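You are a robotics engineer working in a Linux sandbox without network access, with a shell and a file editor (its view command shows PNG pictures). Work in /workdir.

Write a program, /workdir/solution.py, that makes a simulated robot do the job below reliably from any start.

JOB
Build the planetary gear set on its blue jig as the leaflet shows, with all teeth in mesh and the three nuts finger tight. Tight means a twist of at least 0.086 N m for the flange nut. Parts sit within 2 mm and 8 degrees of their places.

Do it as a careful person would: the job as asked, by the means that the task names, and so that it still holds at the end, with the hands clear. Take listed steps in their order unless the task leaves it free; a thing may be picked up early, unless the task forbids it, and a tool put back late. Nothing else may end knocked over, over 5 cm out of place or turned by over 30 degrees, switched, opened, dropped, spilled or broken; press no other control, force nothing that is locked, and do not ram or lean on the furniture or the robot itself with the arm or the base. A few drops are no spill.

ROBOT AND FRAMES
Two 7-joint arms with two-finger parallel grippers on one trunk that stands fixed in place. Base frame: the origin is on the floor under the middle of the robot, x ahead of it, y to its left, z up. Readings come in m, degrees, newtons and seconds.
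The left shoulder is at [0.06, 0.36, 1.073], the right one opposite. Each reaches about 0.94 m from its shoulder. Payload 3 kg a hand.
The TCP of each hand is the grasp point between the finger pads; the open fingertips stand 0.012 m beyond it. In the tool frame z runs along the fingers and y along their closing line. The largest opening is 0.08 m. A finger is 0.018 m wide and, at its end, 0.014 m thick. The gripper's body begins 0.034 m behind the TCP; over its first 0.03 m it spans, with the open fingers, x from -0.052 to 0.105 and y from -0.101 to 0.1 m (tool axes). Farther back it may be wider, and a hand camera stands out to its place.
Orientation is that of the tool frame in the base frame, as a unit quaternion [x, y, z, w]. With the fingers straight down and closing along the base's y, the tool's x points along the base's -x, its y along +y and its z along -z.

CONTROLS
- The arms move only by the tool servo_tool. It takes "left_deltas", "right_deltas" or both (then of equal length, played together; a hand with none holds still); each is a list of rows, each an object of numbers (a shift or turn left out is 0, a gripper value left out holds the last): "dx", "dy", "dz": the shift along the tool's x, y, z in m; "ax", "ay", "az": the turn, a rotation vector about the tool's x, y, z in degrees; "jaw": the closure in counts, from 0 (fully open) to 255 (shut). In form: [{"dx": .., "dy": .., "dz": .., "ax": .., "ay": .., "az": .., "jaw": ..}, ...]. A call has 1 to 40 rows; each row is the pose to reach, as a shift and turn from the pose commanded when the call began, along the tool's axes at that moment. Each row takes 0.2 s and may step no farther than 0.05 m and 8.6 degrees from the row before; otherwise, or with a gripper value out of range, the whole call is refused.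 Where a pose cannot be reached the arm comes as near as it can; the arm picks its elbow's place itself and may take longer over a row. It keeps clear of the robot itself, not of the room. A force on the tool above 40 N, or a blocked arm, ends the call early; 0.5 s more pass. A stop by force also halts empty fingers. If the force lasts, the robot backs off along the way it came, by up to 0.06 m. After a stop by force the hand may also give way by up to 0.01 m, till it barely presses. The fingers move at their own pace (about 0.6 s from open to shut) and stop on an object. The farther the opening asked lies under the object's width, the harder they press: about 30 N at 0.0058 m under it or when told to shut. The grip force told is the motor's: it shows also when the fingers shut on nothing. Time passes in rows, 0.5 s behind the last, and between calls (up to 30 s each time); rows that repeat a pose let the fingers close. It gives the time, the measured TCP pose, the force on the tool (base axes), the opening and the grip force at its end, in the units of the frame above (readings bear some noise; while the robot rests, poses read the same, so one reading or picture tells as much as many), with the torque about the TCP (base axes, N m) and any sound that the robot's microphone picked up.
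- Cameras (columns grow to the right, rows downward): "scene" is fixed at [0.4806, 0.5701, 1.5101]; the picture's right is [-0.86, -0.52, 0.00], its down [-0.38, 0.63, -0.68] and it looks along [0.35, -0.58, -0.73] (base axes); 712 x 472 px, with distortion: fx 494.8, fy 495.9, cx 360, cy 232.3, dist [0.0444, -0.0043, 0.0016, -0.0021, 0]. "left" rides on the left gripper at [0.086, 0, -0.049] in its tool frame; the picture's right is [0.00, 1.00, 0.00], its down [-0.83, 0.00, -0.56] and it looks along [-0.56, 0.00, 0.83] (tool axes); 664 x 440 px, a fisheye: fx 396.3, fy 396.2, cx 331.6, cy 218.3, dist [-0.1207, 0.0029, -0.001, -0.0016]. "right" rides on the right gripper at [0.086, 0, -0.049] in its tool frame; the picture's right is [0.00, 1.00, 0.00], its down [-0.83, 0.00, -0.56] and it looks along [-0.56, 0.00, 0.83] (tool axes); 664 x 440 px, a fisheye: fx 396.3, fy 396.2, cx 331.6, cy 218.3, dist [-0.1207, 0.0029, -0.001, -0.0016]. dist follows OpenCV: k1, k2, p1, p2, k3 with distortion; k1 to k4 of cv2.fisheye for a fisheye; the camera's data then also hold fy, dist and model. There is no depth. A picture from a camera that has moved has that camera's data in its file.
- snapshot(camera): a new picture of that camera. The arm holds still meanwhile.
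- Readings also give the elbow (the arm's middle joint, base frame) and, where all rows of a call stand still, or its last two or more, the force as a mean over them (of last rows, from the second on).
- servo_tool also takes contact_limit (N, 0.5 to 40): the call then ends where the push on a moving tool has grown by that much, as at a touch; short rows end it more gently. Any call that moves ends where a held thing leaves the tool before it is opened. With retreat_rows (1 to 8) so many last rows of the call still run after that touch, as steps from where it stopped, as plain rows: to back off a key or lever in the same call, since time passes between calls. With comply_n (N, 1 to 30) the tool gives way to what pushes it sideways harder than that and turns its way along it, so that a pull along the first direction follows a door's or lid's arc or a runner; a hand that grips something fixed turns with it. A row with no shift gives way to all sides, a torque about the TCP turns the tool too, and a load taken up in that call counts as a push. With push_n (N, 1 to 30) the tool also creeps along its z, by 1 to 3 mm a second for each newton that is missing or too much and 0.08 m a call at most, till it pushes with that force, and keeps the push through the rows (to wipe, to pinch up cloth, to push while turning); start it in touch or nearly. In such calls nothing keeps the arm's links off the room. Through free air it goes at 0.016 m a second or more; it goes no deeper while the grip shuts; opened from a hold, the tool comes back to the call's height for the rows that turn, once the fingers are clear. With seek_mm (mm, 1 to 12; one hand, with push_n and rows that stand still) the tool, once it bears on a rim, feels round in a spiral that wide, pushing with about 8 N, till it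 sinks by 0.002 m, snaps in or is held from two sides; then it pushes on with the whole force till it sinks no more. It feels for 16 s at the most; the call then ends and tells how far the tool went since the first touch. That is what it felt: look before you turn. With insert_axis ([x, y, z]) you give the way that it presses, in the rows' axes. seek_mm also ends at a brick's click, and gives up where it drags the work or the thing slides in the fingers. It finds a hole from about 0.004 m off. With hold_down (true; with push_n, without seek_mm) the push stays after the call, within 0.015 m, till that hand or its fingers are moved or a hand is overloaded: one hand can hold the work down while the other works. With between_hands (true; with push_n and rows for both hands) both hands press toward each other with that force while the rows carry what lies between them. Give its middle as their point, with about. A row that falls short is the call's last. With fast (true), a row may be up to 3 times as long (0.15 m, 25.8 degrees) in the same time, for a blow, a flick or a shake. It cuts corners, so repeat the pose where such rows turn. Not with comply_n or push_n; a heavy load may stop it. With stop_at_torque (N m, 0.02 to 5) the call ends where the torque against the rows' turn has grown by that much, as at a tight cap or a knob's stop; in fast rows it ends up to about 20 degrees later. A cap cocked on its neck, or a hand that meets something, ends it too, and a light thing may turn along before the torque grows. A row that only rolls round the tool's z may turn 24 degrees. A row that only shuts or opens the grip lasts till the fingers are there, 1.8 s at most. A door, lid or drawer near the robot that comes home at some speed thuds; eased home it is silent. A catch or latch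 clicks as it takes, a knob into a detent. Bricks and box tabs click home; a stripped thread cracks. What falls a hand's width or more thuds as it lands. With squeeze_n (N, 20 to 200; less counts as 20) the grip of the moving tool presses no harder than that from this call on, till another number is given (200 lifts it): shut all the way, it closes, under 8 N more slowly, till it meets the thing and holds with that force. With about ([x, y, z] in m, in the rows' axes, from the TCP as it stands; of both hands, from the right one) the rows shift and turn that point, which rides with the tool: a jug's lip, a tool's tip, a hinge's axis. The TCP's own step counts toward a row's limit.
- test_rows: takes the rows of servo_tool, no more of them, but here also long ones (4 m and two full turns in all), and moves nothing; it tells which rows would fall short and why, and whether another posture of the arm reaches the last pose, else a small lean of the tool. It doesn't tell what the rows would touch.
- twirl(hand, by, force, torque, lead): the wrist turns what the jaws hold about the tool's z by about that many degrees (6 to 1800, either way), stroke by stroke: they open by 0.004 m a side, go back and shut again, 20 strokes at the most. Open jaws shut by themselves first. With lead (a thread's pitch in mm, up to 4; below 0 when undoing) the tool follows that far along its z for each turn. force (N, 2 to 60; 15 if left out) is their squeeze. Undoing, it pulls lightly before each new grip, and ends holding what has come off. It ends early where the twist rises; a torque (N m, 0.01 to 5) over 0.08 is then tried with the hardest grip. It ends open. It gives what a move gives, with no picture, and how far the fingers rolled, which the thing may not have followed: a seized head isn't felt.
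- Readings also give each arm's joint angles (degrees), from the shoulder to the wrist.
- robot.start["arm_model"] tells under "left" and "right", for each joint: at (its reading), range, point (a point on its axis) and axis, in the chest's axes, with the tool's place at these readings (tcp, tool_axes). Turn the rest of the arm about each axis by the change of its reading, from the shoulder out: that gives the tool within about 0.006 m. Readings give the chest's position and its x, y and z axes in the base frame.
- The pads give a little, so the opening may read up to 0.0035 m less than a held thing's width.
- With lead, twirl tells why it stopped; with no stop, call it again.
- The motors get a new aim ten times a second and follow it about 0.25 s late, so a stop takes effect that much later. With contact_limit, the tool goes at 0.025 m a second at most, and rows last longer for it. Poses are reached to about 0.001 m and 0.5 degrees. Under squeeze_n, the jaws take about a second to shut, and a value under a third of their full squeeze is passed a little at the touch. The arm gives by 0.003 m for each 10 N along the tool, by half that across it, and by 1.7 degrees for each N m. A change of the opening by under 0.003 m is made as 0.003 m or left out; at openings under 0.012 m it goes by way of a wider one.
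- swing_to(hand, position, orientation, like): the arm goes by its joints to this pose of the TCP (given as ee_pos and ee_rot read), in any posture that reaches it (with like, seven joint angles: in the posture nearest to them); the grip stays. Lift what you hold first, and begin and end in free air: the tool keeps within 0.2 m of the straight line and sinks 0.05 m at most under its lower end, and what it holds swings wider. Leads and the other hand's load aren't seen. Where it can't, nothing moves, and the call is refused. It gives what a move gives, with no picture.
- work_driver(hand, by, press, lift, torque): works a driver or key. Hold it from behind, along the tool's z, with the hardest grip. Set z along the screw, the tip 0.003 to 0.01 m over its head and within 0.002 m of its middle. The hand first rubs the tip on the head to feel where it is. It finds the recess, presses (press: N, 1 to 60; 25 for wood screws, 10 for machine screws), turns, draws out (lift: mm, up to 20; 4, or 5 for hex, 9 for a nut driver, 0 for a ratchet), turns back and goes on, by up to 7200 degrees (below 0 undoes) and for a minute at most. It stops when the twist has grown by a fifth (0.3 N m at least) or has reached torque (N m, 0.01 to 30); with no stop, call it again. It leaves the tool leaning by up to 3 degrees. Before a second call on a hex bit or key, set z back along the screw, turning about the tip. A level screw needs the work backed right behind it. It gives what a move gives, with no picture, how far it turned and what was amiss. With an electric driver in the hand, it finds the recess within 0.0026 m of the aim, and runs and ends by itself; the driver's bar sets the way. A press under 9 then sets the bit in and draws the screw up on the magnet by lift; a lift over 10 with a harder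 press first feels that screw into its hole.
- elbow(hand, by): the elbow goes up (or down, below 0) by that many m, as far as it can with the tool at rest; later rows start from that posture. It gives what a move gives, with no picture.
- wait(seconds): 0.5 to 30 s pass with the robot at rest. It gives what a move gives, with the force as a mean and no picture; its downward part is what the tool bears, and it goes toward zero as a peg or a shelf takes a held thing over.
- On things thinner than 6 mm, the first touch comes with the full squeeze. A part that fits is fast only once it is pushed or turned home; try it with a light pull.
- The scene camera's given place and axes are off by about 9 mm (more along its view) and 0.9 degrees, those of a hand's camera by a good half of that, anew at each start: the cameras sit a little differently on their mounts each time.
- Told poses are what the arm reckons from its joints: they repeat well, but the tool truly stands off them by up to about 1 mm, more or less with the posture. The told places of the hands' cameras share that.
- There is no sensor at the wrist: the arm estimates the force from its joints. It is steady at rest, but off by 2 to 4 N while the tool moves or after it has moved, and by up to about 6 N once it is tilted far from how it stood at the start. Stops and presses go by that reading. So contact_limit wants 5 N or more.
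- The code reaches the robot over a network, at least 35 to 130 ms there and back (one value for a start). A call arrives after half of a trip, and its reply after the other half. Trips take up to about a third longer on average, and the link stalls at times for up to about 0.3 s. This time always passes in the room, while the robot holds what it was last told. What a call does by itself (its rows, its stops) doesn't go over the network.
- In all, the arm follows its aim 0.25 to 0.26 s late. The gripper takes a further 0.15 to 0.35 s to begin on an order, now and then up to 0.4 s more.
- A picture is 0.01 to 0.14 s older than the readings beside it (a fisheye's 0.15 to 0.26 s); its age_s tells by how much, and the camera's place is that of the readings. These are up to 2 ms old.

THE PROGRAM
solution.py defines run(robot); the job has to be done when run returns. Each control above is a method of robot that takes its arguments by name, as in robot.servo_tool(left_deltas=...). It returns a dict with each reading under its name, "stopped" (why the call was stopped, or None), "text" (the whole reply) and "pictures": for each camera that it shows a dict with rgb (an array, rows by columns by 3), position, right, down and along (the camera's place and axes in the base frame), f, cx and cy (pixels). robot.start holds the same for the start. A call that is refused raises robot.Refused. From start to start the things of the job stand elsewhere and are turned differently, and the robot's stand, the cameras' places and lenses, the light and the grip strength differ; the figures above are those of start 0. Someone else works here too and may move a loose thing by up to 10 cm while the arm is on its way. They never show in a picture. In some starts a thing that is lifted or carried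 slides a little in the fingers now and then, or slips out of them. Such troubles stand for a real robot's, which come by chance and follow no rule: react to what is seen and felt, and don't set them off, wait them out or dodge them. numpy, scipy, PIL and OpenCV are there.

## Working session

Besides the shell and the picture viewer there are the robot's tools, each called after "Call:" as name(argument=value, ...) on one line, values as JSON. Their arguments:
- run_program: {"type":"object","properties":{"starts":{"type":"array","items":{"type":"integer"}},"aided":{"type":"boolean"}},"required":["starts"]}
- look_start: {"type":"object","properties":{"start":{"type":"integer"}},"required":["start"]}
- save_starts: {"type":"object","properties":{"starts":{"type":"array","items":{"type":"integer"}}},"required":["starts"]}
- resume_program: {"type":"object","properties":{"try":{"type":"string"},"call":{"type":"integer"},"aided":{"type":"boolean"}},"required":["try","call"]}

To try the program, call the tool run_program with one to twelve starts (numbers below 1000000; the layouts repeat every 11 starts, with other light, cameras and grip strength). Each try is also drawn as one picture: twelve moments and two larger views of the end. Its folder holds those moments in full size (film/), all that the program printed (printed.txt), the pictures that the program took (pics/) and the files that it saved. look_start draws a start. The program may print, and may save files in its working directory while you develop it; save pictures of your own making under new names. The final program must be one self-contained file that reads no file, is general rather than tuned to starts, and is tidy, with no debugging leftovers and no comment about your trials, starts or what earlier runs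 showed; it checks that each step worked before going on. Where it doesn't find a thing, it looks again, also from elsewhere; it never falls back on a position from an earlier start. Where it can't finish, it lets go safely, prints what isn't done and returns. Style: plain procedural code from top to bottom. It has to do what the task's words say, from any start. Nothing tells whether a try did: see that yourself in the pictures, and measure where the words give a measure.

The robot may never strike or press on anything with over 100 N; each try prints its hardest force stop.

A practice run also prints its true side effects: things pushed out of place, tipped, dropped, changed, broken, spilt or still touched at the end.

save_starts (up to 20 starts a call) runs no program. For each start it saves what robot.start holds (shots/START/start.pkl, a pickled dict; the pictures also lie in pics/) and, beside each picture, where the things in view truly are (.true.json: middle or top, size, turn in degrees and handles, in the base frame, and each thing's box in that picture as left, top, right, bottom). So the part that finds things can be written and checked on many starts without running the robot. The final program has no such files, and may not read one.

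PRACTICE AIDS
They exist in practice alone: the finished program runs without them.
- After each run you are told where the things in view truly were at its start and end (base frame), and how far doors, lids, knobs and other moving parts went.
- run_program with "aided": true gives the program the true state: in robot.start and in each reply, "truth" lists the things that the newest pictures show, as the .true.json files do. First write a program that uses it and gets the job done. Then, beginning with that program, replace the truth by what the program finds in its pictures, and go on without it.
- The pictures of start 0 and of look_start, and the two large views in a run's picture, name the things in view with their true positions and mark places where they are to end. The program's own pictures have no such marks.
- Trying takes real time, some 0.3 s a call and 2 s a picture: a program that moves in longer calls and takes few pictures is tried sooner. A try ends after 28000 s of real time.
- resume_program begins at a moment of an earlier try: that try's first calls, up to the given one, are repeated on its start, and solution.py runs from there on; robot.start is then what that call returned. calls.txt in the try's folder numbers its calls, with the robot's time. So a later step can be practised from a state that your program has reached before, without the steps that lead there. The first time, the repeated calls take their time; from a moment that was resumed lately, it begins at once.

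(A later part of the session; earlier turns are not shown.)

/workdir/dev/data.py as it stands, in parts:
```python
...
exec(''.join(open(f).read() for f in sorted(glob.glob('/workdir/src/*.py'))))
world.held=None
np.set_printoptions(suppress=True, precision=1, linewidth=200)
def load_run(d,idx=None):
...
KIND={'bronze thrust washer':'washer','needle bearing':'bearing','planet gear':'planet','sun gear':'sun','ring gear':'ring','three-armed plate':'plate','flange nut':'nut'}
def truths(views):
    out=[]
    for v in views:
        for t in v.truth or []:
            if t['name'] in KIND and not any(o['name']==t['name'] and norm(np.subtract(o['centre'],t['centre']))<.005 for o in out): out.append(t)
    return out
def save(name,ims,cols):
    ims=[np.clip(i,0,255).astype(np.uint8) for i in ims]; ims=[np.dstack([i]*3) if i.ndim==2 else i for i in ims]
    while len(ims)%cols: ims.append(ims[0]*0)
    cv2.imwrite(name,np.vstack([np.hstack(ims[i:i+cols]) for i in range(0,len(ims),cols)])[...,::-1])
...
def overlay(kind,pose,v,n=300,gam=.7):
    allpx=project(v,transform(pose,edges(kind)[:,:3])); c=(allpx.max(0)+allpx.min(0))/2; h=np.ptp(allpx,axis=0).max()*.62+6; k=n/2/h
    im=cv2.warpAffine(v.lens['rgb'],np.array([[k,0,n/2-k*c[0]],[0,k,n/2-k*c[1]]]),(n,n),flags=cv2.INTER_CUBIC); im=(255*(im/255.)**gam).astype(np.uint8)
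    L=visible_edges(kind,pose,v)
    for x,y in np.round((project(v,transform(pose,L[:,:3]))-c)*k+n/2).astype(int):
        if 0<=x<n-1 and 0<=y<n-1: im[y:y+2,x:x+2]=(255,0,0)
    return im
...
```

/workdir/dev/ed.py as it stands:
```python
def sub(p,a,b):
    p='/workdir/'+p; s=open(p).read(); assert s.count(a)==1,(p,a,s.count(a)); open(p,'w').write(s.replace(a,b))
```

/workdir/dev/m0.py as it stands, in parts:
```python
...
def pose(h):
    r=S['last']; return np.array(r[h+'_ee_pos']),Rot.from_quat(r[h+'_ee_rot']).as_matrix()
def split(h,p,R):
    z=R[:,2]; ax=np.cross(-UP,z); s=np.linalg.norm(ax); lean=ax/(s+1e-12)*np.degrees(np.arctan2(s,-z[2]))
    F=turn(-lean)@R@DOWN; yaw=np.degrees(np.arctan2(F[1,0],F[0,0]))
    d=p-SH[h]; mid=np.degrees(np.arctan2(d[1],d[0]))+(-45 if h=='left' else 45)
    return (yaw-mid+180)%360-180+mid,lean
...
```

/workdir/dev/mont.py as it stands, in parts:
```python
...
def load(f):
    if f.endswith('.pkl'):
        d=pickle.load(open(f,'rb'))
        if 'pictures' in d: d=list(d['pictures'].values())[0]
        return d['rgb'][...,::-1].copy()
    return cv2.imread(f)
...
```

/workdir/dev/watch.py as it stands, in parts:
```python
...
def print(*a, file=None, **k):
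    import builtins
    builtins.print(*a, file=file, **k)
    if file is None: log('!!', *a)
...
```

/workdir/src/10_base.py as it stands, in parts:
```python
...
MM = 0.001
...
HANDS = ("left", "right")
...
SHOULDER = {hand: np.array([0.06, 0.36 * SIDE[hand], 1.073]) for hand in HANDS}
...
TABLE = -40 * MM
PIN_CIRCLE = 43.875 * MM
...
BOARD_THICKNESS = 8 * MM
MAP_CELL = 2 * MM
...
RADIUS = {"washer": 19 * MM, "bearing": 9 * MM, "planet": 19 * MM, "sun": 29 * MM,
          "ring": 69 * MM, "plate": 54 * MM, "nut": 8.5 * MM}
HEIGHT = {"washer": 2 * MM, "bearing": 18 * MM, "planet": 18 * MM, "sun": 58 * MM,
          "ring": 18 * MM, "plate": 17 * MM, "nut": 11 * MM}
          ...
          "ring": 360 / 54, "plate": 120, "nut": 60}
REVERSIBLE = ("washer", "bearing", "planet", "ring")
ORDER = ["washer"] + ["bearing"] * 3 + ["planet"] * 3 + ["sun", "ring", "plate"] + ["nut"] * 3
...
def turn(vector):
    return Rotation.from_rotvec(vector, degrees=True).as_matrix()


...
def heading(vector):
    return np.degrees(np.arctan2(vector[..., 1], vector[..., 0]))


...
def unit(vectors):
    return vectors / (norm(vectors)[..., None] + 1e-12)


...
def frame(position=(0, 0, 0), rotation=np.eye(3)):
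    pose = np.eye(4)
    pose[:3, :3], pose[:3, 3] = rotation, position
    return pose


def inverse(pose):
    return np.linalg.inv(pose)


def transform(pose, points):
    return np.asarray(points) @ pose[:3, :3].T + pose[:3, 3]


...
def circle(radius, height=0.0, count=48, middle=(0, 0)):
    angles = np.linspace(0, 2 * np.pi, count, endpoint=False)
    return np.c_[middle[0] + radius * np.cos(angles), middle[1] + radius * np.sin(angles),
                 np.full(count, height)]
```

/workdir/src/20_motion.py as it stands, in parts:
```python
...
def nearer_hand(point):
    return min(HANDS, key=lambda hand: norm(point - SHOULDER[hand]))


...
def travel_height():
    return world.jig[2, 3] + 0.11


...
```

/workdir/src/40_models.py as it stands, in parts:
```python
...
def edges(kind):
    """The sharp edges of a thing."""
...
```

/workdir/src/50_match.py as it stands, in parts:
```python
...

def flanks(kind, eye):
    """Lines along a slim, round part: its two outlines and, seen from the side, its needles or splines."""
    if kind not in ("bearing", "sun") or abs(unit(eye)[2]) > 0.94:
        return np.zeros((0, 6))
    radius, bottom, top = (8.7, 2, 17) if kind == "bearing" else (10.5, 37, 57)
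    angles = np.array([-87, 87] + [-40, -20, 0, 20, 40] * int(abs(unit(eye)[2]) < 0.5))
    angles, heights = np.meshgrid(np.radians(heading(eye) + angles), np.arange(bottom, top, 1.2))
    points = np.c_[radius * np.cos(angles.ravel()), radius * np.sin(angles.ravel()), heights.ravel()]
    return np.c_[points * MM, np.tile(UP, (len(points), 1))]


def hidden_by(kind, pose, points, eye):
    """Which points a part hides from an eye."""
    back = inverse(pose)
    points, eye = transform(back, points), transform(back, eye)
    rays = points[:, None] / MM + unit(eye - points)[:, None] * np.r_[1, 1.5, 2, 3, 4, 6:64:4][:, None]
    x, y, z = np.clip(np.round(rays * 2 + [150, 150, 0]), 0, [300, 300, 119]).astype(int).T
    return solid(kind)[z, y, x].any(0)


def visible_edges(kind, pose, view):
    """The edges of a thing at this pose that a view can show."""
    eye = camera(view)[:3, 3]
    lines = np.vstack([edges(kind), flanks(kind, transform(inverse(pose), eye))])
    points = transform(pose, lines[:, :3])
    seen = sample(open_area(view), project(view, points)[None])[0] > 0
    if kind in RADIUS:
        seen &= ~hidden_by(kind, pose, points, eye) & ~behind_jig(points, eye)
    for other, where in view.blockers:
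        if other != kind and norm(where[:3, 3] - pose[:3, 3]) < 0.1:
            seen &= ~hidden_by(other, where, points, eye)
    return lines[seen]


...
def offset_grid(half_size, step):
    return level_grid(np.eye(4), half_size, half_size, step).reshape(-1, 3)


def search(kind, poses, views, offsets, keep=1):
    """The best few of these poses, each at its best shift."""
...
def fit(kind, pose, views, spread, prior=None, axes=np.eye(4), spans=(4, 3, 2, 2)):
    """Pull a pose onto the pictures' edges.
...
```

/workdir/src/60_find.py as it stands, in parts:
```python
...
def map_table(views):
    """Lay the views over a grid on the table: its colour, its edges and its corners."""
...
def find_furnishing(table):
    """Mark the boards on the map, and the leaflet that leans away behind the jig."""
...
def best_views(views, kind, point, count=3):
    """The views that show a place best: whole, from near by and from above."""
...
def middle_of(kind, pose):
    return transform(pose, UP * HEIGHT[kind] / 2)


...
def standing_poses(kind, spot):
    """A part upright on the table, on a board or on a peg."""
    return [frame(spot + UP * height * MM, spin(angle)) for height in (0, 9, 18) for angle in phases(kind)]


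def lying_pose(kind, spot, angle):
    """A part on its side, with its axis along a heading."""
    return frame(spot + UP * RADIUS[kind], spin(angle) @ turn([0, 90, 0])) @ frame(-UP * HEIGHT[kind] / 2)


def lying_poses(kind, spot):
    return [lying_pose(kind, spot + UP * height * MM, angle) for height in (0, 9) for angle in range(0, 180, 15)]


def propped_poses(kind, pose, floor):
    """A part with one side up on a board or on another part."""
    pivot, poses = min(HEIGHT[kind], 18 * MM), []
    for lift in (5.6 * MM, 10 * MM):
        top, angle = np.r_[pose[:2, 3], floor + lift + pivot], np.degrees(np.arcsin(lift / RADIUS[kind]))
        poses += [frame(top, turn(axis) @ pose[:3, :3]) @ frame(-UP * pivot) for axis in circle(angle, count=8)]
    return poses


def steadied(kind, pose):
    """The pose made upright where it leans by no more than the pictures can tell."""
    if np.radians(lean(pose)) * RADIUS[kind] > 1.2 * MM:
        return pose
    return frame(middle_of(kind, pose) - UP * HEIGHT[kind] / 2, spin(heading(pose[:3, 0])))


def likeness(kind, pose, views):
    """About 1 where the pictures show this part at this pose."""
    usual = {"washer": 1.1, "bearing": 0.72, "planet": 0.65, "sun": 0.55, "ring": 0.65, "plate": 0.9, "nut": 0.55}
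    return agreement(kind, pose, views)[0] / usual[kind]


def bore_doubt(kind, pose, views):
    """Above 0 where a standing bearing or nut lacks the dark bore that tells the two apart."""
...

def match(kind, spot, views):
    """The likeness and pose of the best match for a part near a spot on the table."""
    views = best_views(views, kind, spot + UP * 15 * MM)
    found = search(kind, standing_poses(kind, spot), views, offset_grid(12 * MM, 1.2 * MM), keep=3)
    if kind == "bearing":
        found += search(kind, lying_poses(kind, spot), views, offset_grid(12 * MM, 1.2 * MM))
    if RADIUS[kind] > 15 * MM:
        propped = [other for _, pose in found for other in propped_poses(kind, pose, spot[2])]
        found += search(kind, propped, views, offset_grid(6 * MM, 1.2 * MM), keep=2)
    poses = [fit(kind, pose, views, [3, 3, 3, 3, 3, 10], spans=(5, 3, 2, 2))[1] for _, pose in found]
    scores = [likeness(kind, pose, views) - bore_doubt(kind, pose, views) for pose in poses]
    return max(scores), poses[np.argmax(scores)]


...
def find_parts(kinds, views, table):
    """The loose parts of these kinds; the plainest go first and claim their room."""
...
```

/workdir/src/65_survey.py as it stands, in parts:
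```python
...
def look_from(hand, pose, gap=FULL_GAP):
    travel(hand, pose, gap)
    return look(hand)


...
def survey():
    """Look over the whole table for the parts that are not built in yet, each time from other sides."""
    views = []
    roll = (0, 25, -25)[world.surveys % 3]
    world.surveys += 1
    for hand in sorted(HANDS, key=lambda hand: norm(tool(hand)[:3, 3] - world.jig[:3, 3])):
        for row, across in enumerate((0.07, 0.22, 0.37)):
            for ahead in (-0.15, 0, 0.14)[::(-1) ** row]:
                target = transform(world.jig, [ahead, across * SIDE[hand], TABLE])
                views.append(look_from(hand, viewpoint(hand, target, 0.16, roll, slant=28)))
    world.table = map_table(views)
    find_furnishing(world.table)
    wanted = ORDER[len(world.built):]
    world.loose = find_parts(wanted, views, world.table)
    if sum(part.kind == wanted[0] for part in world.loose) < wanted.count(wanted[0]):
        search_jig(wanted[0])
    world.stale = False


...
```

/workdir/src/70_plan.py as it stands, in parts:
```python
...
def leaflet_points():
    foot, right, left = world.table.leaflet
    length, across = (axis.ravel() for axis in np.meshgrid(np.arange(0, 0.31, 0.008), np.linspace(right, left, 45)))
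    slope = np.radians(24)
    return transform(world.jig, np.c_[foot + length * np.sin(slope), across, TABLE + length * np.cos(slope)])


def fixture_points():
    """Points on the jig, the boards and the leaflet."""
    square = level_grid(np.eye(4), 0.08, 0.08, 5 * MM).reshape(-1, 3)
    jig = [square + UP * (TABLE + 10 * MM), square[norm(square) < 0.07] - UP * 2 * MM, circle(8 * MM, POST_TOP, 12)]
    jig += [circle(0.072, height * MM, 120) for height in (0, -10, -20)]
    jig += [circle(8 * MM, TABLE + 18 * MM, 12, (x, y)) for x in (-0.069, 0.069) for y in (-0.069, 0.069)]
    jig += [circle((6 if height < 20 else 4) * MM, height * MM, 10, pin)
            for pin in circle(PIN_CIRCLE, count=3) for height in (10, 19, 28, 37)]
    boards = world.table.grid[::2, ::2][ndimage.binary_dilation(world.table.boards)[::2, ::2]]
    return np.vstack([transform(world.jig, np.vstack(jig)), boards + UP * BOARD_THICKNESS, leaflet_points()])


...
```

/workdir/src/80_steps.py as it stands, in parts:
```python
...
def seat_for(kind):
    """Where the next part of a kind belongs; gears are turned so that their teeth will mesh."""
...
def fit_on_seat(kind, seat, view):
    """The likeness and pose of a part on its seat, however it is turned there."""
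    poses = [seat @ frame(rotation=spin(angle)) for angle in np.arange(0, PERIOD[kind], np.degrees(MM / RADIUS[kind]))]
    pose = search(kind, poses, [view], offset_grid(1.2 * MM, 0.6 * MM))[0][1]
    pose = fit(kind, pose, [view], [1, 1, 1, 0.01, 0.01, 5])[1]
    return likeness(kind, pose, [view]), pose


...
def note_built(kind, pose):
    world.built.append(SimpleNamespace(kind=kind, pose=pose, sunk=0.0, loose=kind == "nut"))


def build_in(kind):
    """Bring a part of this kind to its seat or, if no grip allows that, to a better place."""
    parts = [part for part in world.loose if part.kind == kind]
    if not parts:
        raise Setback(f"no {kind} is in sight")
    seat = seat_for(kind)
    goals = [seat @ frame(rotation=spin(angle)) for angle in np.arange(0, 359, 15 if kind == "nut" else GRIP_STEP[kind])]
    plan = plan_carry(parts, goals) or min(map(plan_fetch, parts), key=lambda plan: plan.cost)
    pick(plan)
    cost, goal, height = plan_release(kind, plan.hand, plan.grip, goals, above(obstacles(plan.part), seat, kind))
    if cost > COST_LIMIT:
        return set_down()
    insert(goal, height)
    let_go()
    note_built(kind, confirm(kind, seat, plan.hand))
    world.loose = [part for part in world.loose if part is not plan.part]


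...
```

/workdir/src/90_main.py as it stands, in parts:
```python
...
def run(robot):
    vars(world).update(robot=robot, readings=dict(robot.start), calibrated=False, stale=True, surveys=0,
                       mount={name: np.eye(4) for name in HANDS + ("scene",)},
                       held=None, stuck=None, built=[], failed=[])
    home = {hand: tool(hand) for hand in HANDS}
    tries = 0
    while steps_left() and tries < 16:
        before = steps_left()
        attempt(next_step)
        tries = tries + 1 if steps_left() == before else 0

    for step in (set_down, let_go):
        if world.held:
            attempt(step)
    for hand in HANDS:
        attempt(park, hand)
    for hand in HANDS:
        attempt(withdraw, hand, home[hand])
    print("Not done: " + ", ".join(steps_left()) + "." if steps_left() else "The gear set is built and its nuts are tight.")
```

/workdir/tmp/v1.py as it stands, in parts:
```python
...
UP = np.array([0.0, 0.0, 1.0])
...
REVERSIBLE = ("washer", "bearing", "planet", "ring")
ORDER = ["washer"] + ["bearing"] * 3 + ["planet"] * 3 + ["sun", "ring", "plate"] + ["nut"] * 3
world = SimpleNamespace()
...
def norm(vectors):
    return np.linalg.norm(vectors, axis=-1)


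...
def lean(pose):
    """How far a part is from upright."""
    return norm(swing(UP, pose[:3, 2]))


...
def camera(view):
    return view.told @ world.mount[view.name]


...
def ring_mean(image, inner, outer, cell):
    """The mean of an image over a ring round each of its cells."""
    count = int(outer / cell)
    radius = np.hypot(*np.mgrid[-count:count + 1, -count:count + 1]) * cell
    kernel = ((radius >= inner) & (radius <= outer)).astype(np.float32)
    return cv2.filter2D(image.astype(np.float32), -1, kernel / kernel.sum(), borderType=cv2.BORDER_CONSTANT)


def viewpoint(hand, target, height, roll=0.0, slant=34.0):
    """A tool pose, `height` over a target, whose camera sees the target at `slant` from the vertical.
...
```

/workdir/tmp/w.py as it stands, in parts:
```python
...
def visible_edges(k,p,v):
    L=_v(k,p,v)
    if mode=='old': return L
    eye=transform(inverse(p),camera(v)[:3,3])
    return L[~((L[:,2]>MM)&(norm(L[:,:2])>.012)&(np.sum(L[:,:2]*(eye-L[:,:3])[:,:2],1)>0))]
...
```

Call:
run_program(starts=[38,39,40,41,42,43], aided=true)

```text
start 38: the program ran to its end; ended at 324 s after 215 calls; force stops 0; side effects: none; picture: runs/023_start38/film.png
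truly, at the start (base frame, m): bronze thrust washer middle [0.833, -0.247, 0.759], turned -90.0 degrees; needle bearing middle [0.66, 0.018, 0.749], turned -90.0 degrees; planet gear middle [0.567, -0.173, 0.749], turned 14.0 degrees; needle bearing middle [0.603, 0.065, 0.749], turned 46.0 degrees; planet gear middle [0.763, -0.362, 0.749], turned -131.0 degrees; needle bearing middle [0.672, -0.082, 0.749], turned 68.0 degrees; planet gear middle [0.606, 0.001, 0.749], turned 51.0 degrees; sun gear middle [0.68, -0.266, 0.777], turned -120.0 degrees; ring gear middle [0.643, 0.289, 0.755], turned -110.0 degrees; three-armed plate middle [0.813, 0.28, 0.756], turned -45.0 degrees; flange nut middle [0.615, -0.129, 0.763], turned -90.0 degrees; flange nut middle [0.615, -0.195, 0.763], turned -90.0 degrees; flange nut middle [0.615, -0.261, 0.763], turned -90.0 degrees; parts board middle [0.735, -0.195, 0.751], turned -90.0 degrees; parts board middle [0.729, 0.206, 0.751], turned -92.0 degrees
truly, at the end (base frame, m): bronze thrust washer middle [0.817, -0.188, 0.749], turned -90.0 degrees; needle bearing middle [0.66, 0.018, 0.749], turned -90.0 degrees; planet gear middle [0.598, -0.094, 0.754], turned -99.0 degrees; needle bearing middle [0.603, 0.065, 0.749], turned 46.0 degrees; planet gear middle [0.763, -0.362, 0.749], turned -131.0 degrees; needle bearing middle [0.685, -0.085, 0.749], turned 72.0 degrees; planet gear middle [0.606, -0.003, 0.749], turned 49.0 degrees; sun gear middle [0.68, -0.266, 0.777], turned -120.0 degrees; ring gear middle [0.685, 0.178, 0.76], turned -110.0 degrees; three-armed plate middle [0.781, 0.166, 0.756], turned -68.0 degrees; flange nut middle [0.615, -0.13, 0.763], turned -33.0 degrees; flange nut middle [0.615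, -0.195, 0.763], turned -90.0 degrees; flange nut middle [0.649, -0.192, 0.753], turned -93.0 degrees; parts board middle [0.73, 0.206, 0.751], turned -92.0 degrees; parts board middle [0.735, -0.195, 0.751], turned -90.0 degrees

start 39: the program ran to its end; ended at 340 s after 226 calls; force stops 0; side effects: none; picture: runs/023_start39/film.png
truly, at the start (base frame, m): bronze thrust washer middle [0.626, -0.057, 0.759], turned -135.0 degrees; needle bearing middle [0.384, 0.037, 0.749], turned -63.0 degrees; planet gear middle [0.68, 0.091, 0.757], turned 32.0 degrees; needle bearing middle [0.788, 0.049, 0.749], turned -37.0 degrees; planet gear middle [0.472, -0.043, 0.749], turned 25.0 degrees; needle bearing middle [0.683, 0.151, 0.759], turned 135.0 degrees; planet gear middle [0.629, 0.043, 0.757], turned 107.0 degrees; sun gear middle [0.723, -0.166, 0.769], turned 42.0 degrees; ring gear middle [0.896, 0.448, 0.757], turned 112.0 degrees; three-armed plate middle [0.665, 0.289, 0.748], turned -117.0 degrees; flange nut middle [0.556, 0.181, 0.763], turned -135.0 degrees; flange nut middle [0.509, 0.134, 0.763], turned -135.0 degrees; flange nut middle [0.462, 0.088, 0.763], turned -135.0 degrees; parts board middle [0.594, 0.049, 0.751], turned -135.0 degrees; parts board middle [0.883, 0.363, 0.751], turned -131.0 degrees
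truly, at the end (base frame, m):

start 40: the program ran to its end; ended at 420 s after 277 calls; force stops 0; side effects: none; picture: runs/023_start40/film.png
truly, at the start (base frame, m): bronze thrust washer middle [0.833, -0.247, 0.759], turned -90.0 degrees; needle bearing middle [0.565, -0.156, 0.749], turned 5.0 degrees; planet gear middle [0.81, -0.384, 0.749], turned -59.0 degrees; needle bearing middle [0.629, -0.05, 0.749], turned -159.0 degrees; planet gear middle [0.617, 0.022, 0.749], turned 126.0 degrees; needle bearing middle [0.754, -0.196, 0.757], turned 45.0 degrees; planet gear middle [0.732, -0.3, 0.754], turned -10.0 degrees; sun gear middle [0.935, -0.283, 0.769], turned 53.0 degrees; ring gear middle [0.614, 0.261, 0.757], turned -48.0 degrees; three-armed plate middle [0.855, 0.329, 0.754], turned 3.0 degrees; flange nut middle [0.615, -0.129, 0.763], turned -90.0 degrees; flange nut middle [0.615, -0.195, 0.763], turned -90.0 degrees; flange nut middle [0.615, -0.261, 0.763], turned -90.0 degrees; parts board middle [0.725, 0.238, 0.751], turned -88.0 degrees; parts board middle [0.735, -0.195, 0.751], turned -90.0 degrees
truly, at the end (base frame, m): bronze thrust washer middle [0.833, -0.247, 0.759], turned -90.0 degrees; needle bearing middle [0.565, -0.156, 0.749], turned 5.0 degrees; planet gear middle [0.807, -0.351, 0.749], turned -59.0 degrees; needle bearing middle [0.629, -0.05, 0.749], turned -159.0 degrees; planet gear middle [0.629, 0.017, 0.749], turned 120.0 degrees; needle bearing middle [0.745, -0.242, 0.757], turned 58.0 degrees; planet gear middle [0.639, -0.143, 0.757], turned 153.0 degrees; sun gear middle [0.927, -0.245, 0.769], turned 53.0 degrees; ring gear middle [0.645, 0.18, 0.757], turned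 -48.0 degrees; three-armed plate middle [0.817, 0.18, 0.756], turned -4.0 degrees; flange nut middle [0.721, -0.019, 0.786], turned -115.0 degrees; flange nut middle [0.644, -0.177, 0.753], turned -120.0 degrees; flange nut middle [0.629, -0.233, 0.753], turned -90.0 degrees; parts board middle [0.725, 0.238, 0.751], turned -88.0 degrees; parts board middle [0.735, -0.195, 0.751], turned -90.0 degrees

start 41: the program ran to its end; ended at 321 s after 213 calls; force stops 0; side effects: none; picture: runs/023_start41/film.png
truly, at the start (base frame, m): bronze thrust washer middle [0.828, -0.251, 0.759], turned -89.0 degrees; needle bearing middle [0.77, -0.203, 0.757], turned 174.0 degrees; planet gear middle [0.623, 0.073, 0.749], turned -134.0 degrees; needle bearing middle [0.572, 0.01, 0.749], turned 80.0 degrees; planet gear middle [0.606, -0.045, 0.749], turned 39.0 degrees; needle bearing middle [0.725, -0.161, 0.757], turned -105.0 degrees; planet gear middle [0.923, -0.271, 0.749], turned 170.0 degrees; sun gear middle [0.718, -0.09, 0.774], turned -90.0 degrees; ring gear middle [0.638, 0.261, 0.756], turned -92.0 degrees; three-armed plate middle [0.829, 0.286, 0.756], turned 81.0 degrees; flange nut middle [0.608, -0.137, 0.763], turned -89.0 degrees; flange nut middle [0.61, -0.203, 0.763], turned -89.0 degrees; flange nut middle [0.611, -0.269, 0.763], turned -89.0 degrees; parts board middle [0.735, 0.21, 0.751], turned -90.0 degrees; parts board middle [0.73, -0.201, 0.751], turned -89.0 degrees
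truly, at the end (base frame, m): bronze thrust washer middle [0.794, -0.116, 0.749], turned -89.0 degrees; needle bearing middle [0.77, -0.203, 0.757], turned 174.0 degrees; planet gear middle [0.714, 0.025, 0.788], turned -47.0 degrees; needle bearing middle [0.572, 0.01, 0.749], turned 80.0 degrees; planet gear middle [0.604, -0.042, 0.749], turned 47.0 degrees; needle bearing middle [0.725, -0.161, 0.757], turned -105.0 degrees; planet gear middle [0.923, -0.271, 0.749], turned 170.0 degrees; sun gear middle [0.718, -0.09, 0.774], turned -90.0 degrees; ring gear middle [0.662, 0.171, 0.757], turned -98.0 degrees; three-armed plate middle [0.796, 0.114, 0.758], turned 98.0 degrees; flange nut middle [0.649, -0.096, 0.745], turned -94.0 degrees; flange nut middle [0.61, -0.203, 0.763], turned -89.0 degrees; flange nut middle [0.611, -0.269, 0.763], turned -89.0 degrees; parts board middle [0.73, -0.201, 0.751], turned -89.0 degrees; parts board middle [0.735, 0.21, 0.751], turned -90.0 degrees

start 42: the program ran to its end; ended at 410 s after 284 calls; force stops 0; side effects: pl planet1 was dropped, not set down; pl planet0 was dropped, not set down; pl planet2 was dropped, not set down; picture: runs/023_start42/film.png
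truly, at the start (base frame, m): bronze thrust washer middle [0.817, -0.139, 0.759], turned -88.0 degrees; needle bearing middle [0.871, 0.175, 0.749], turned 65.0 degrees; planet gear middle [0.861, -0.232, 0.749], turned -161.0 degrees; needle bearing middle [0.781, 0.206, 0.749], turned 180.0 degrees; planet gear middle [0.648, -0.119, 0.757], turned 87.0 degrees; needle bearing middle [0.866, 0.136, 0.749], turned -91.0 degrees; planet gear middle [0.683, -0.245, 0.749], turned 27.0 degrees; sun gear middle [0.761, -0.057, 0.777], turned 86.0 degrees; ring gear middle [0.622, 0.337, 0.757], turned -46.0 degrees; three-armed plate middle [0.626, 0.107, 0.752], turned 23.0 degrees; flange nut middle [0.594, -0.03, 0.763], turned -88.0 degrees; flange nut middle [0.597, -0.096, 0.763], turned -88.0 degrees; flange nut middle [0.6, -0.162, 0.763], turned -88.0 degrees; parts board middle [0.734, 0.334, 0.751], turned -95.0 degrees; parts board middle [0.717, -0.091, 0.751], turned -88.0 degrees
truly, at the end (base frame, m):

start 43: the program ran to its end; ended at 399 s after 274 calls; force stops 0; side effects: pl planet1 on the floor; picture: runs/023_start43/film.png
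truly, at the start (base frame, m): bronze thrust washer middle [0.81, -0.065, 0.759], turned -88.0 degrees; needle bearing middle [0.728, -0.006, 0.757], turned -166.0 degrees; planet gear middle [0.627, 0.137, 0.749], turned 91.0 degrees; needle bearing middle [0.589, 0.234, 0.749], turned 69.0 degrees; planet gear middle [0.657, 0.226, 0.749], turned 81.0 degrees; needle bearing middle [0.674, -0.049, 0.757], turned 90.0 degrees; planet gear middle [0.729, -0.108, 0.757], turned 87.0 degrees; sun gear middle [0.698, -0.218, 0.769], turned 68.0 degrees; ring gear middle [0.665, 0.454, 0.756], turned -102.0 degrees; three-armed plate middle [0.822, 0.4, 0.756], turned -18.0 degrees; flange nut middle [0.588, 0.045, 0.763], turned -88.0 degrees; flange nut middle [0.59, -0.021, 0.763], turned -88.0 degrees; flange nut middle [0.593, -0.087, 0.763], turned -88.0 degrees; parts board middle [0.71, -0.017, 0.751], turned -88.0 degrees; parts board middle [0.722, 0.356, 0.751], turned -95.0 degrees
truly, at the end (base frame, m):
```

```bash
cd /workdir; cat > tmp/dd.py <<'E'
exec(open('dev/data.py').read())
def last_survey(d,skip=3):
    meta=pickle.load(open(d+'/views.pkl','rb')); n=len(meta)
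    if '@' in ARG:
        c=int(ARG.split('@')[1]); n=max(i for i,m in enumerate(meta) if m['call']<=c)+1; skip=3*(meta[n-1]['tool'][2,3]>.895 and norm(meta[n-1]['tool'][:2,3]-meta[n-1]['jig'][:2,3])<.07)
    V=load_run(d,range(n-skip-18,n)); world.mount,world.jig=V[-1].meta['mount'],V[-1].meta['jig']; return V
if __name__=='__main__':
    ARG=sys.argv[1]; d='runs/'+ARG.split('@')[0]
    V=last_survey(d); t0=time.time(); T=map_table(V[:18]); find_furnishing(T); want=ORDER[len(world.built):]; P=find_parts(want,V[:18],T); print(ARG,'%.0fs'%(time.time()-t0),end=': '); used=[]
    for t in truths(V):
        k=KIND[t['name']]; c=np.array(t['centre']); ps=[p for p in P if p.kind==k and norm(middle_of(k,p.pose)-c)<(.015 if k=='plate' else .005)]
        if any(b.kind==k and norm(b.pose[:2,3]-c[:2])<.004 for b in world.built): continue
        tl='' if t['tilt']<2 else '(t%d)'%t['tilt']
        if ps: used.append(id(ps[0])); print(k[:3]+tl,'%.2f'%ps[0].score+('!lean%d'%lean(ps[0].pose) if abs(min(lean(ps[0].pose),180-lean(ps[0].pose))-min(t['tilt'],180-t['tilt']))>5 or k not in REVERSIBLE and abs(lean(ps[0].pose)-t['tilt'])>8 else ''),end=' ')
        else: print('MISS',k+tl,(c*1000).astype(int),'jig'*int(norm(c[:2]-world.jig[:2,3])<.076),end=' ')
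    for p in P:
        if id(p) not in used: print('FALSE',p.kind,'%.2f'%p.score,(p.pose[:3,3]*1000).astype(int),'lean%d'%lean(p.pose),end=' ')
    print()
E
cat > tmp/dd.sh <<'E'
cd /workdir; for a in ${@:-023_start38 023_start39 023_start40 023_start41 023_start42 023_start43 021_start28@427 021_start28@525 021_start29@350 021_start35@426 021_start35@490}; do echo $a; done | OMP_NUM_THREADS=1 xargs -P 6 -n 1 python3 tmp/dd.py | sort
E
nproc; time bash tmp/dd.sh
```

```text
2
021_start28@427 76s: MISS planet(t90) [471 -44 759]  sun 1.03 rin 0.94 MISS plate [665 289 748]  nut 0.83 nut 0.88 nut 0.82 FALSE planet 0.70 [918 437 751] lean40 FALSE plate 0.90 [1224  187  747] lean18 
021_start28@525 49s: MISS planet(t90) [471 -44 759]  sun 1.03 rin 1.04 pla 0.97 MISS nut [556 181 763]  nut 0.90 nut 1.07 FALSE planet 1.00 [563 172 751] lean43 FALSE nut 0.59 [629 -56 751] lean0 
021_start29@350 85s: MISS planet(t20) [ 733 -299  754]  sun 0.84 rin(t6) 1.16 pla(t10) 0.89 nut 1.01 nut 1.02 nut 1.03 FALSE planet 0.99 [1049  243  752] lean32 
021_start35@426 102s: rin(t9) 1.07 pla(t16) 0.57!lean4 nut 0.91 nut 1.06 nut 0.93 
021_start35@490 108s: MISS ring(t12) [724 312 771]  MISS plate(t20) [794 356 771]  nut 0.99 nut 0.94 nut 0.99 
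023_start38 174s: was 1.07 bea(t90) 0.77 MISS planet(t161) [598 -94 754]  bea 1.03 pla 1.20 bea 1.20 pla 0.86 sun 1.03 rin(t3) 1.14 pla 0.76 nut 0.96 nut 1.09 nut 0.94 FALSE planet 1.12 [1043  343  752] lean31 
023_start39 76s: FALSE ring 1.26 [853 313 748] lean0 FALSE sun 1.03 [ 744 -104  740] lean0 FALSE planet 1.21 [384  33 759] lean41 FALSE planet 1.13 [471 -43 740] lean0 FALSE planet 0.91 [629  42 748] lean0 FALSE washer 1.04 [670  21 748] lean3 FALSE plate 0.99 [655 294 740] lean0 FALSE bearing 1.15 [682 151 750] lean0 FALSE bearing 1.08 [788  48 740] lean0 FALSE nut 0.80 [462  87 759] lean0 FALSE nut 0.78 [555 180 759] lean0 
023_start40 38s: was 1.02 bea 0.86 pla 1.28 bea 1.04 pla 1.07 bea 1.03 pla(t180) 1.09 sun 1.13 rin 1.15 pla 1.08 MISS nut(t93) [721 -19 786] jig nut 1.03 nut 1.07 FALSE nut 0.62 [ 614 -129  748] lean0 
023_start41 56s: was 1.05 bea 0.95 MISS planet(t176) [714  25 788] jig bea 0.97 pla 1.24 bea 1.13 pla 1.01 sun(t12) 0.98 rin 1.09 pla(t9) 1.05 nut 0.99 nut 1.12 nut 1.11 
023_start42 207s: FALSE sun 1.09 [759 -40 748] lean0 FALSE planet 1.15 [ 706 -128  748] lean0 FALSE planet 1.09 [818 -84 748] lean0 FALSE planet 1.09 [701  -4 749] lean0 FALSE washer 0.82 [799 -14 747] lean0 FALSE bearing 1.13 [871 174 740] lean0 FALSE bearing 0.89 [781 205 739] lean0 FALSE bearing 0.79 [857 135 749] lean89 FALSE nut 1.46 [742  23 742] lean0 FALSE nut 1.15 [ 611 -138  749] lean0 FALSE nut 0.70 [ 817 -139  751] lean0 
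023_start43 94s: FALSE ring 1.04 [674 426 747] lean0 FALSE sun 1.29 [ 715 -179  738] lean0 FALSE planet 1.16 [586 120 739] lean0 FALSE planet 1.06 [729 -82 746] lean0 FALSE washer 1.02 [793   4 747] lean0 FALSE plate 0.95 [818 389 748] lean0 FALSE bearing 1.08 [727  -6 747] lean0 FALSE bearing 0.81 [673 -49 747] lean0 FALSE nut 0.95 [658  55 747] lean0 FALSE nut 0.89 [607  59 747] lean0 FALSE nut 0.71 [809 -65 751] lean0 
real	3m41.207s
user	7m2.555s
sys	0m3.430s
```

```bash
cd /workdir; cat > tmp/o.py <<'E'
import sys; __name__='x'; exec(open('tmp/dd.py').read())
ims=[]
for ARG,k,c in (('021_start28@525','planet',(.556,.181)),('021_start28@525','planet',(.471,-.044)),('021_start35@490','ring',(.724,.312)),('023_start38','planet',(.598,-.094))):
    V=last_survey('runs/'+ARG.split('@')[0])[:18]; sp=np.r_[c,.74]; s,p=match(k,sp,V); B=best_views(V,k,sp+UP*.015); print(ARG,'%.2f'%s,middle_of(k,p)*1000,lean(p).round(),[(len(visible_edges(k,p,v)),round(likeness(k,p,[v]),2)) for v in B])
    ims+=[overlay(k,p,v,n=250) for v in (B*2)[:2]]
save('tmp/m.png',ims,4)
m=pickle.load(open('runs/023_start39/views.pkl','rb')); print([len(x['truth'] or []) for x in m])
E
python3 tmp/o.py
```

```text
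021_start28@525 0.22 [552.4 177.8 760.6] 31.0 [(209, np.float64(0.18)), (209, np.float64(0.28)), (209, np.float64(0.21))]
021_start28@525 0.20 [473.2 -46.6 760.2] 32.0 [(209, np.float64(0.19)), (209, np.float64(0.2)), (209, np.float64(0.21))]
021_start35@490 0.37 [725.5 310.2 760.8] 10.0 [(532, np.float64(0.49)), (518, np.float64(0.3)), (519, np.float64(0.3))]
023_start38 0.64 [598.6 -93.6 753.8] 22.0 [(209, np.float64(0.95)), (209, np.float64(0.47)), (209, np.float64(0.5))]
[16, 16, 16, 16, 16, 16, 16, 16, 16, 16, 16, 16, 16, 16, 16, 16, 16, 15, 15, 14, 14, 14, 15, 16, 16, 16, 16, 16, 15, 14, 15, 16, 15, 16, 16, 16, 0, 0, 0, 0, 0, 0, 0, 0, 0, 0, 0, 0, 0, 0, 0, 0, 0, 0, 0, 0, 0, 0, 0, 0, 0, 0, 0]
```

View /workdir/tmp/m.png

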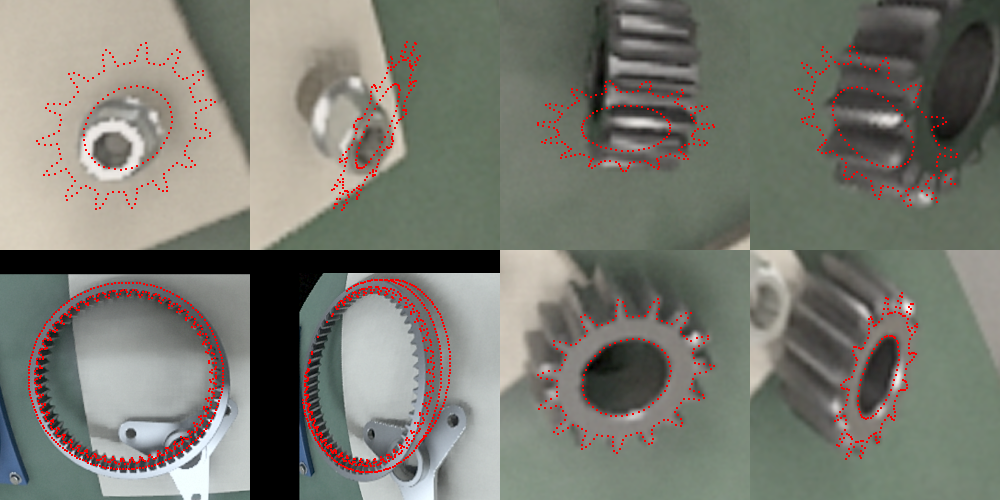

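```bash
cd /workdir; cat > tmp/e.py <<'E'
exec(open('dev/ed.py').read())
m='src/50_match.py'
t=open(m).read(); a=t.index('def flanks'); b=t.index('def hidden_by')
t=t[:a]+'''def flanks(kind, eye):
    """Lines along a round part: its two outlines and, seen from the side, its needles, splines or teeth."""
    steepness = abs(unit(eye)[2])
    if steepness >= {"bearing": 0.94, "sun": 0.94, "planet": 0.5}.get(kind, 0):
        return np.zeros((0, 6))
    radius, bottom, top = {"bearing": (8.7, 2, 17), "sun": (10.5, 37, 57), "planet": (18.4, 1.5, 17)}[kind]
    angles = np.array([-87, 87] + [-40, -20, 0, 20, 40] * int(steepness < 0.5))
    angles, heights = np.meshgrid(np.radians(heading(eye) + angles), np.arange(bottom, top, 1.2))
    points = np.c_[radius * np.cos(angles.ravel()), radius * np.sin(angles.ravel()), heights.ravel()]
    return np.c_[points * MM, np.tile(UP, (len(points), 1))]


'''+t[b:]; open(m,'w').write(t)
sub(m,'''    """The edges of a thing at this pose that a view can show."""
    eye = camera(view)[:3, 3]
    lines = np.vstack([edges(kind), flanks(kind, transform(inverse(pose), eye))])
''','''    """The edges of a thing at this pose that a view can show; faces seen edge-on count for little."""
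    eye = camera(view)[:3, 3]
    local_eye = transform(inverse(pose), eye)
    edge_on = abs(unit(local_eye - UP * 10 * MM)[2]) < 0.35 and kind not in ("bearing", "nut")
    lines = np.vstack([edges(kind)[::5 if edge_on else 1], flanks(kind, local_eye)])
''')
f='src/60_find.py'
t=open(f).read(); a=t.index('def lying_poses'); b=t.index('def steadied')
t=t[:a]+'''def lying_poses(kind, spot):
    return [lying_pose(kind, spot + UP * height * MM, angle)
            for height in (0, 9) for angle in range(0, 180 if kind == "bearing" else 360, 15)]


def propped_poses(kind, pose, floors, lifts):
    """A part with one side up on a board or on another part, so that its middle is lifted by some mm."""
    pivot, poses = min(HEIGHT[kind], 18 * MM), []
    for floor in floors:
        for lift in [lift * MM for lift in lifts if lift * MM < 0.55 * RADIUS[kind]]:
            top, angle = np.r_[pose[:2, 3], floor + lift + pivot], np.degrees(np.arcsin(lift / RADIUS[kind]))
            poses += [frame(top, turn(axis) @ pose[:3, :3]) @ frame(-UP * pivot) for axis in circle(angle, count=8)]
    return poses


'''+t[b:]
a=t.index('def match(')
t=t[:a]+'''def is_bare_peg(pose):
    """Whether a match sits in one of the pegs that the nuts and the washer stood on."""
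    return any(norm((peg - pose[:3, 3])[:2]) < 6 * MM and pose[2, 3] < peg[2] - 4 * MM for peg in world.pegs)


def match(kind, spot, views, fallen=False):
    """The best match for a part near a spot, with its likeness as the score; a fallen part may lie anyhow."""
    views = best_views(views, kind, spot + UP * 15 * MM)
    found = search(kind, standing_poses(kind, spot), views, offset_grid(12 * MM, 1.2 * MM), keep=3)
    if RADIUS[kind] > 15 * MM:
        floors, lifts = ([0, 8 * MM, 16 * MM], [5.6, 10, 15, 20]) if fallen else ([0], [5.6])
        propped = [other for _, pose in found for other in propped_poses(kind, pose, spot[2] + floors, lifts)]
        found += search(kind, propped, views, offset_grid(6 * MM, 1.2 * MM), keep=2 + 2 * fallen)
    if kind == "bearing" or fallen and kind in ("planet", "sun", "nut"):
        found += search(kind, lying_poses(kind, spot), views, offset_grid(12 * MM, 1.2 * MM), keep=1 + fallen)
    poses = [fit(kind, pose, views, [3, 3, 3, 3, 3, 10], spans=(5, 3, 2, 2))[1] for _, pose in found]
    scores = [likeness(kind, pose, views) - bore_doubt(kind, pose, views) - is_bare_peg(pose) for pose in poses]
    return SimpleNamespace(kind=kind, pose=steadied(kind, poses[np.argmax(scores)]), score=max(scores))


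def best_first(matches):
    return sorted(matches, key=lambda part: -part.score)


def footprint(part, table):
    """The cells of the map that a part covers."""
    outline = cKDTree(transform(part.pose, edges(part.kind)[:, :3])[:, :2])
    near = outline.query(table.grid[..., :2], distance_upper_bound=0.01)[0] < 6 * MM
    return near if part.kind == "ring" else ndimage.binary_fill_holes(near)


def free_cells(parts, table):
    """The cells of the map that are within reach and that neither the jig nor these parts cover."""
    bolts = norm(abs(table.local[..., :2]) - 0.069) < 9 * MM
    stretch = np.min([norm((table.grid - SHOULDER[hand])[..., :2]) for hand in HANDS], axis=0)
    covered = np.any([bolts] + [footprint(part, table) for part in parts], axis=0)
    return table.inside & (norm(table.local[..., :2]) > 0.076) & (stretch < 0.97) & ~covered


def candidates(kind, count, views, table, free, fallen=False):
    """Matches for a part on the free cells, tried at the most promising spots till `count` are good."""
    small = table.outlines + 3 * table.corners
    cue, inner, outer = {"ring": (table.corners, 58, 68), "sun": (small if fallen else table.corners, 18, 29),
                         "planet": (small if fallen else table.corners, 10, 19), "washer": (table.bronze, 9, 19),
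                         "plate": (table.outlines, 10, 19), "bearing": (small, 0, 10), "nut": (small, 0, 9)}[kind]
    promise = ring_mean(cue * free, inner * MM, outer * MM, MAP_CELL)
    promise -= 0.4 * ring_mean(cue * free, RADIUS[kind] + 5 * MM, RADIUS[kind] + 13 * MM, MAP_CELL)
    matches = []
    for _ in range(10 if fallen else 25):
        spot = table.grid.reshape(-1, 3)[promise.argmax()]
        promise[norm(table.grid - spot) < 16 * MM] = -1
        part = match(kind, spot, views, fallen)
        middle = middle_of(kind, part.pose)
        twins = [other for other in matches if norm((middle_of(kind, other.pose) - middle)[:2]) < 12 * MM]
        on_free_cell = kind == "ring" or free.flat[norm((table.grid - middle)[..., :2]).argmin()]
        if on_free_cell and free[footprint(part, table)].mean() > 0.4:
            matches = [other for other in matches if all(other is not twin for twin in twins)]
            matches.append(best_first(twins + [part])[0])
        if sum(other.score > 0.85 for other in matches) >= count:
            break
    return best_first(matches)


def find_parts(kinds, views, table):
    """The loose parts of these kinds; the plainest go first and claim their room."""
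    parts = []
    for kind in ("ring", "sun", "planet", "washer", "plate", "bearing", "nut"):
        count = kinds.count(kind)
        if count:
            found = candidates(kind, count, views, table, free_cells(parts, table))
            parts += [part for part in found[:count] if part.score > 0.55]
    return parts


def find_on_jig(kind, views):
    """Matches for a part that lies askew on the jig."""
    spots = offset_grid(72 * MM, 24 * MM)
    spots = transform(world.jig, spots[norm(spots) < max(0.085 - RADIUS[kind], 0.035)])
    taken = [part.pose[:3, 3] for part in world.built if part.kind == kind]
    if RADIUS[kind] < 15 * MM:
        taken += list(transform(world.jig, np.vstack([circle(PIN_CIRCLE, count=3), np.zeros(3)])))
    matches = [match(kind, spot + UP * height, views, fallen=True)
               for spot in spots for height in [0] + [15 * MM] * (kind == "nut")]
    return best_first(part for part in matches
                      if all(norm((place - middle_of(kind, part.pose))[:2]) > 10 * MM for place in taken))
'''
open(f,'w').write(t)
sub(f,'spot[2] + floors','spot[2] + np.array(floors)')
s='src/65_survey.py'
t=open(s).read(); a=t.index('    if sum(part.kind == wanted[0]')
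t=t[:a]+'''    world.pegs += [part.pose[:3, 3] for part in world.loose if part.kind in ("washer", "nut")
                   and part.pose[2, 3] > world.jig[2, 3] + TABLE + 15 * MM]
    if len(sure_parts(wanted[0])) < wanted.count(wanted[0]):
        hunt(wanted[0], views)
    world.stale = False


def sure_parts(kind):
    return [part for part in world.loose if part.kind == kind and part.score >= SURE]


def look_closely(point):
    hand = nearer_hand(point)
    return [look_from(hand, viewpoint(hand, point, travel_height() - point[2], roll, slant=25))
            for roll in (-70, 0, 70)]


def hunt(kind, views):
    """Look closely for a missing part: where the survey hints at it, on its seat and on the jig."""
    world.loose = [part for part in world.loose if part.kind != kind] + sure_parts(kind)
    free = free_cells([part for part in world.loose if part.score >= SURE], world.table)
    found = []
    for hint in candidates(kind, 1, views, world.table, free, fallen=True)[:3]:
        if hint.score > 0.3 and all(part.score < 0.85 for part in found):
            middle = middle_of(kind, hint.pose)
            found.append(match(kind, np.r_[middle[:2], world.jig[2, 3] + TABLE], look_closely(middle), fallen=True))
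    if all(part.score < 0.85 for part in found):
        seat = seat_for(kind)
        views = look_closely(world.jig[:3, 3])
        scores, poses = zip(*[fit_on_seat(kind, seat, view) for view in views])
        if np.mean(scores) > 0.65:
            return note_built(kind, frame(seat[:3, 3], poses[np.argmax(scores)][:3, :3]))
        found += find_on_jig(kind, views)
    for part in best_first(found)[:1]:
        if part.score > 0.55:
            part.score = SURE
            world.loose.append(part)
'''
open(s,'w').write(t)
sub('src/10_base.py','REVERSIBLE =','SURE = 0.72\nREVERSIBLE =')
sub('src/80_steps.py','parts = [part for part in world.loose if part.kind == kind]\n    if not parts','parts = sure_parts(kind)\n    if not parts')
sub('src/90_main.py','stuck=None, built=[],','stuck=None, built=[], pegs=[],')
sub('src/70_plan.py','''    return np.vstack([transform(world.jig, np.vstack(jig)), boards + UP * BOARD_THICKNESS, leaflet_points()])''','''    pegs = [peg + circle(7 * MM, count=10) for peg in world.pegs]
    return np.vstack([transform(world.jig, np.vstack(jig)), boards + UP * BOARD_THICKNESS, leaflet_points()] + pegs)''')
sub('src/70_plan.py','the jig, the boards and','the jig, the boards with their pegs and')
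sub('dev/data.py','world.held=None','world.held=None; world.pegs=[]')
sub('tmp/dd.py',"; print(ARG,'%.0fs'","""
    for k in ([] if not truths(V) else sorted(set(want))):
        if sum(p.kind==k and p.score>=SURE for p in P)<want.count(k):
            P=[p for p in P if p.kind!=k or p.score>=SURE]; C=candidates(k,1,V[:18],T,free_cells([p for p in P if p.score>=SURE],T),True); J=find_on_jig(k,V[18:]) if len(V)>18 and C[0].score<.85 else []
            print('['+k,*['%.2f'%c.score for c in C[:3]],'jig',*['%.2f'%c.score for c in J[:3]],end='] '); P+=best_first(C+J)[:1]
    print(ARG,'%.0fs'""")
E
python3 tmp/e.py; sed -i 's/023_start39 //; s/023_start42 023_start43 //; s/-P 6/-P 2/' tmp/dd.sh; time bash tmp/dd.sh
```

```text
021_start29@350 20s: pla(t20) 0.73 sun 0.90 rin(t6) 1.16 pla(t10) 0.89 nut 1.01 nut 1.02 nut 1.03 
[nut 0.86 0.62 0.60 jig] 023_start40 13s: was 1.02 bea 0.86 pla 1.28 bea 1.04 pla 1.07 bea 1.03 pla(t180) 1.09 sun 1.13 rin 1.15 pla 1.08 MISS nut(t93) [721 -19 786] jig nut 1.03 nut 1.07 FALSE nut 0.86 [ 540 -188  745] lean89 
[planet 0.41 0.33 0.30 jig 1.36 1.36 0.46] 023_start41 41s: was 1.05 bea 0.95 pla(t176) 1.36 bea 0.97 pla 1.24 bea 1.13 pla 1.01 sun(t12) 0.98 rin 1.09 pla(t9) 1.05 nut 0.99 nut 1.12 nut 1.11 
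[planet 0.73 0.47 0.37 jig] 021_start28@427 26s: pla(t90) 0.73 sun 1.03 rin 0.94 pla 0.87 nut 0.83 nut 0.88 nut 0.82 
[planet 0.82 0.40 0.33 jig 0.43 0.40 0.37] 023_start38 75s: was 1.07 bea(t90) 0.77 pla(t161) 0.82 bea 1.03 pla 1.20 bea 1.20 pla 0.87 sun 1.03 rin(t3) 1.14 pla 0.76 nut 0.96 nut 1.09 nut 0.94 
[planet 0.86 jig] 021_start28@525 14s: pla(t90) 0.86 sun 1.03 rin 1.04 pla 0.97 nut 1.03 nut 0.90 nut 1.07 
[plate 0.66 0.26 0.22 jig 0.29 0.18 0.17] [ring 1.13 jig] 021_start35@490 192s: rin(t12) 1.13 pla(t20) 0.66 nut 0.99 nut 0.94 nut 0.99 
[plate 0.87 jig] 021_start35@426 50s: rin(t9) 0.94 pla(t16) 0.87 nut 0.91 nut 1.06 nut 0.93 
real	4m56.575s
user	7m17.550s
sys	0m4.497s
```

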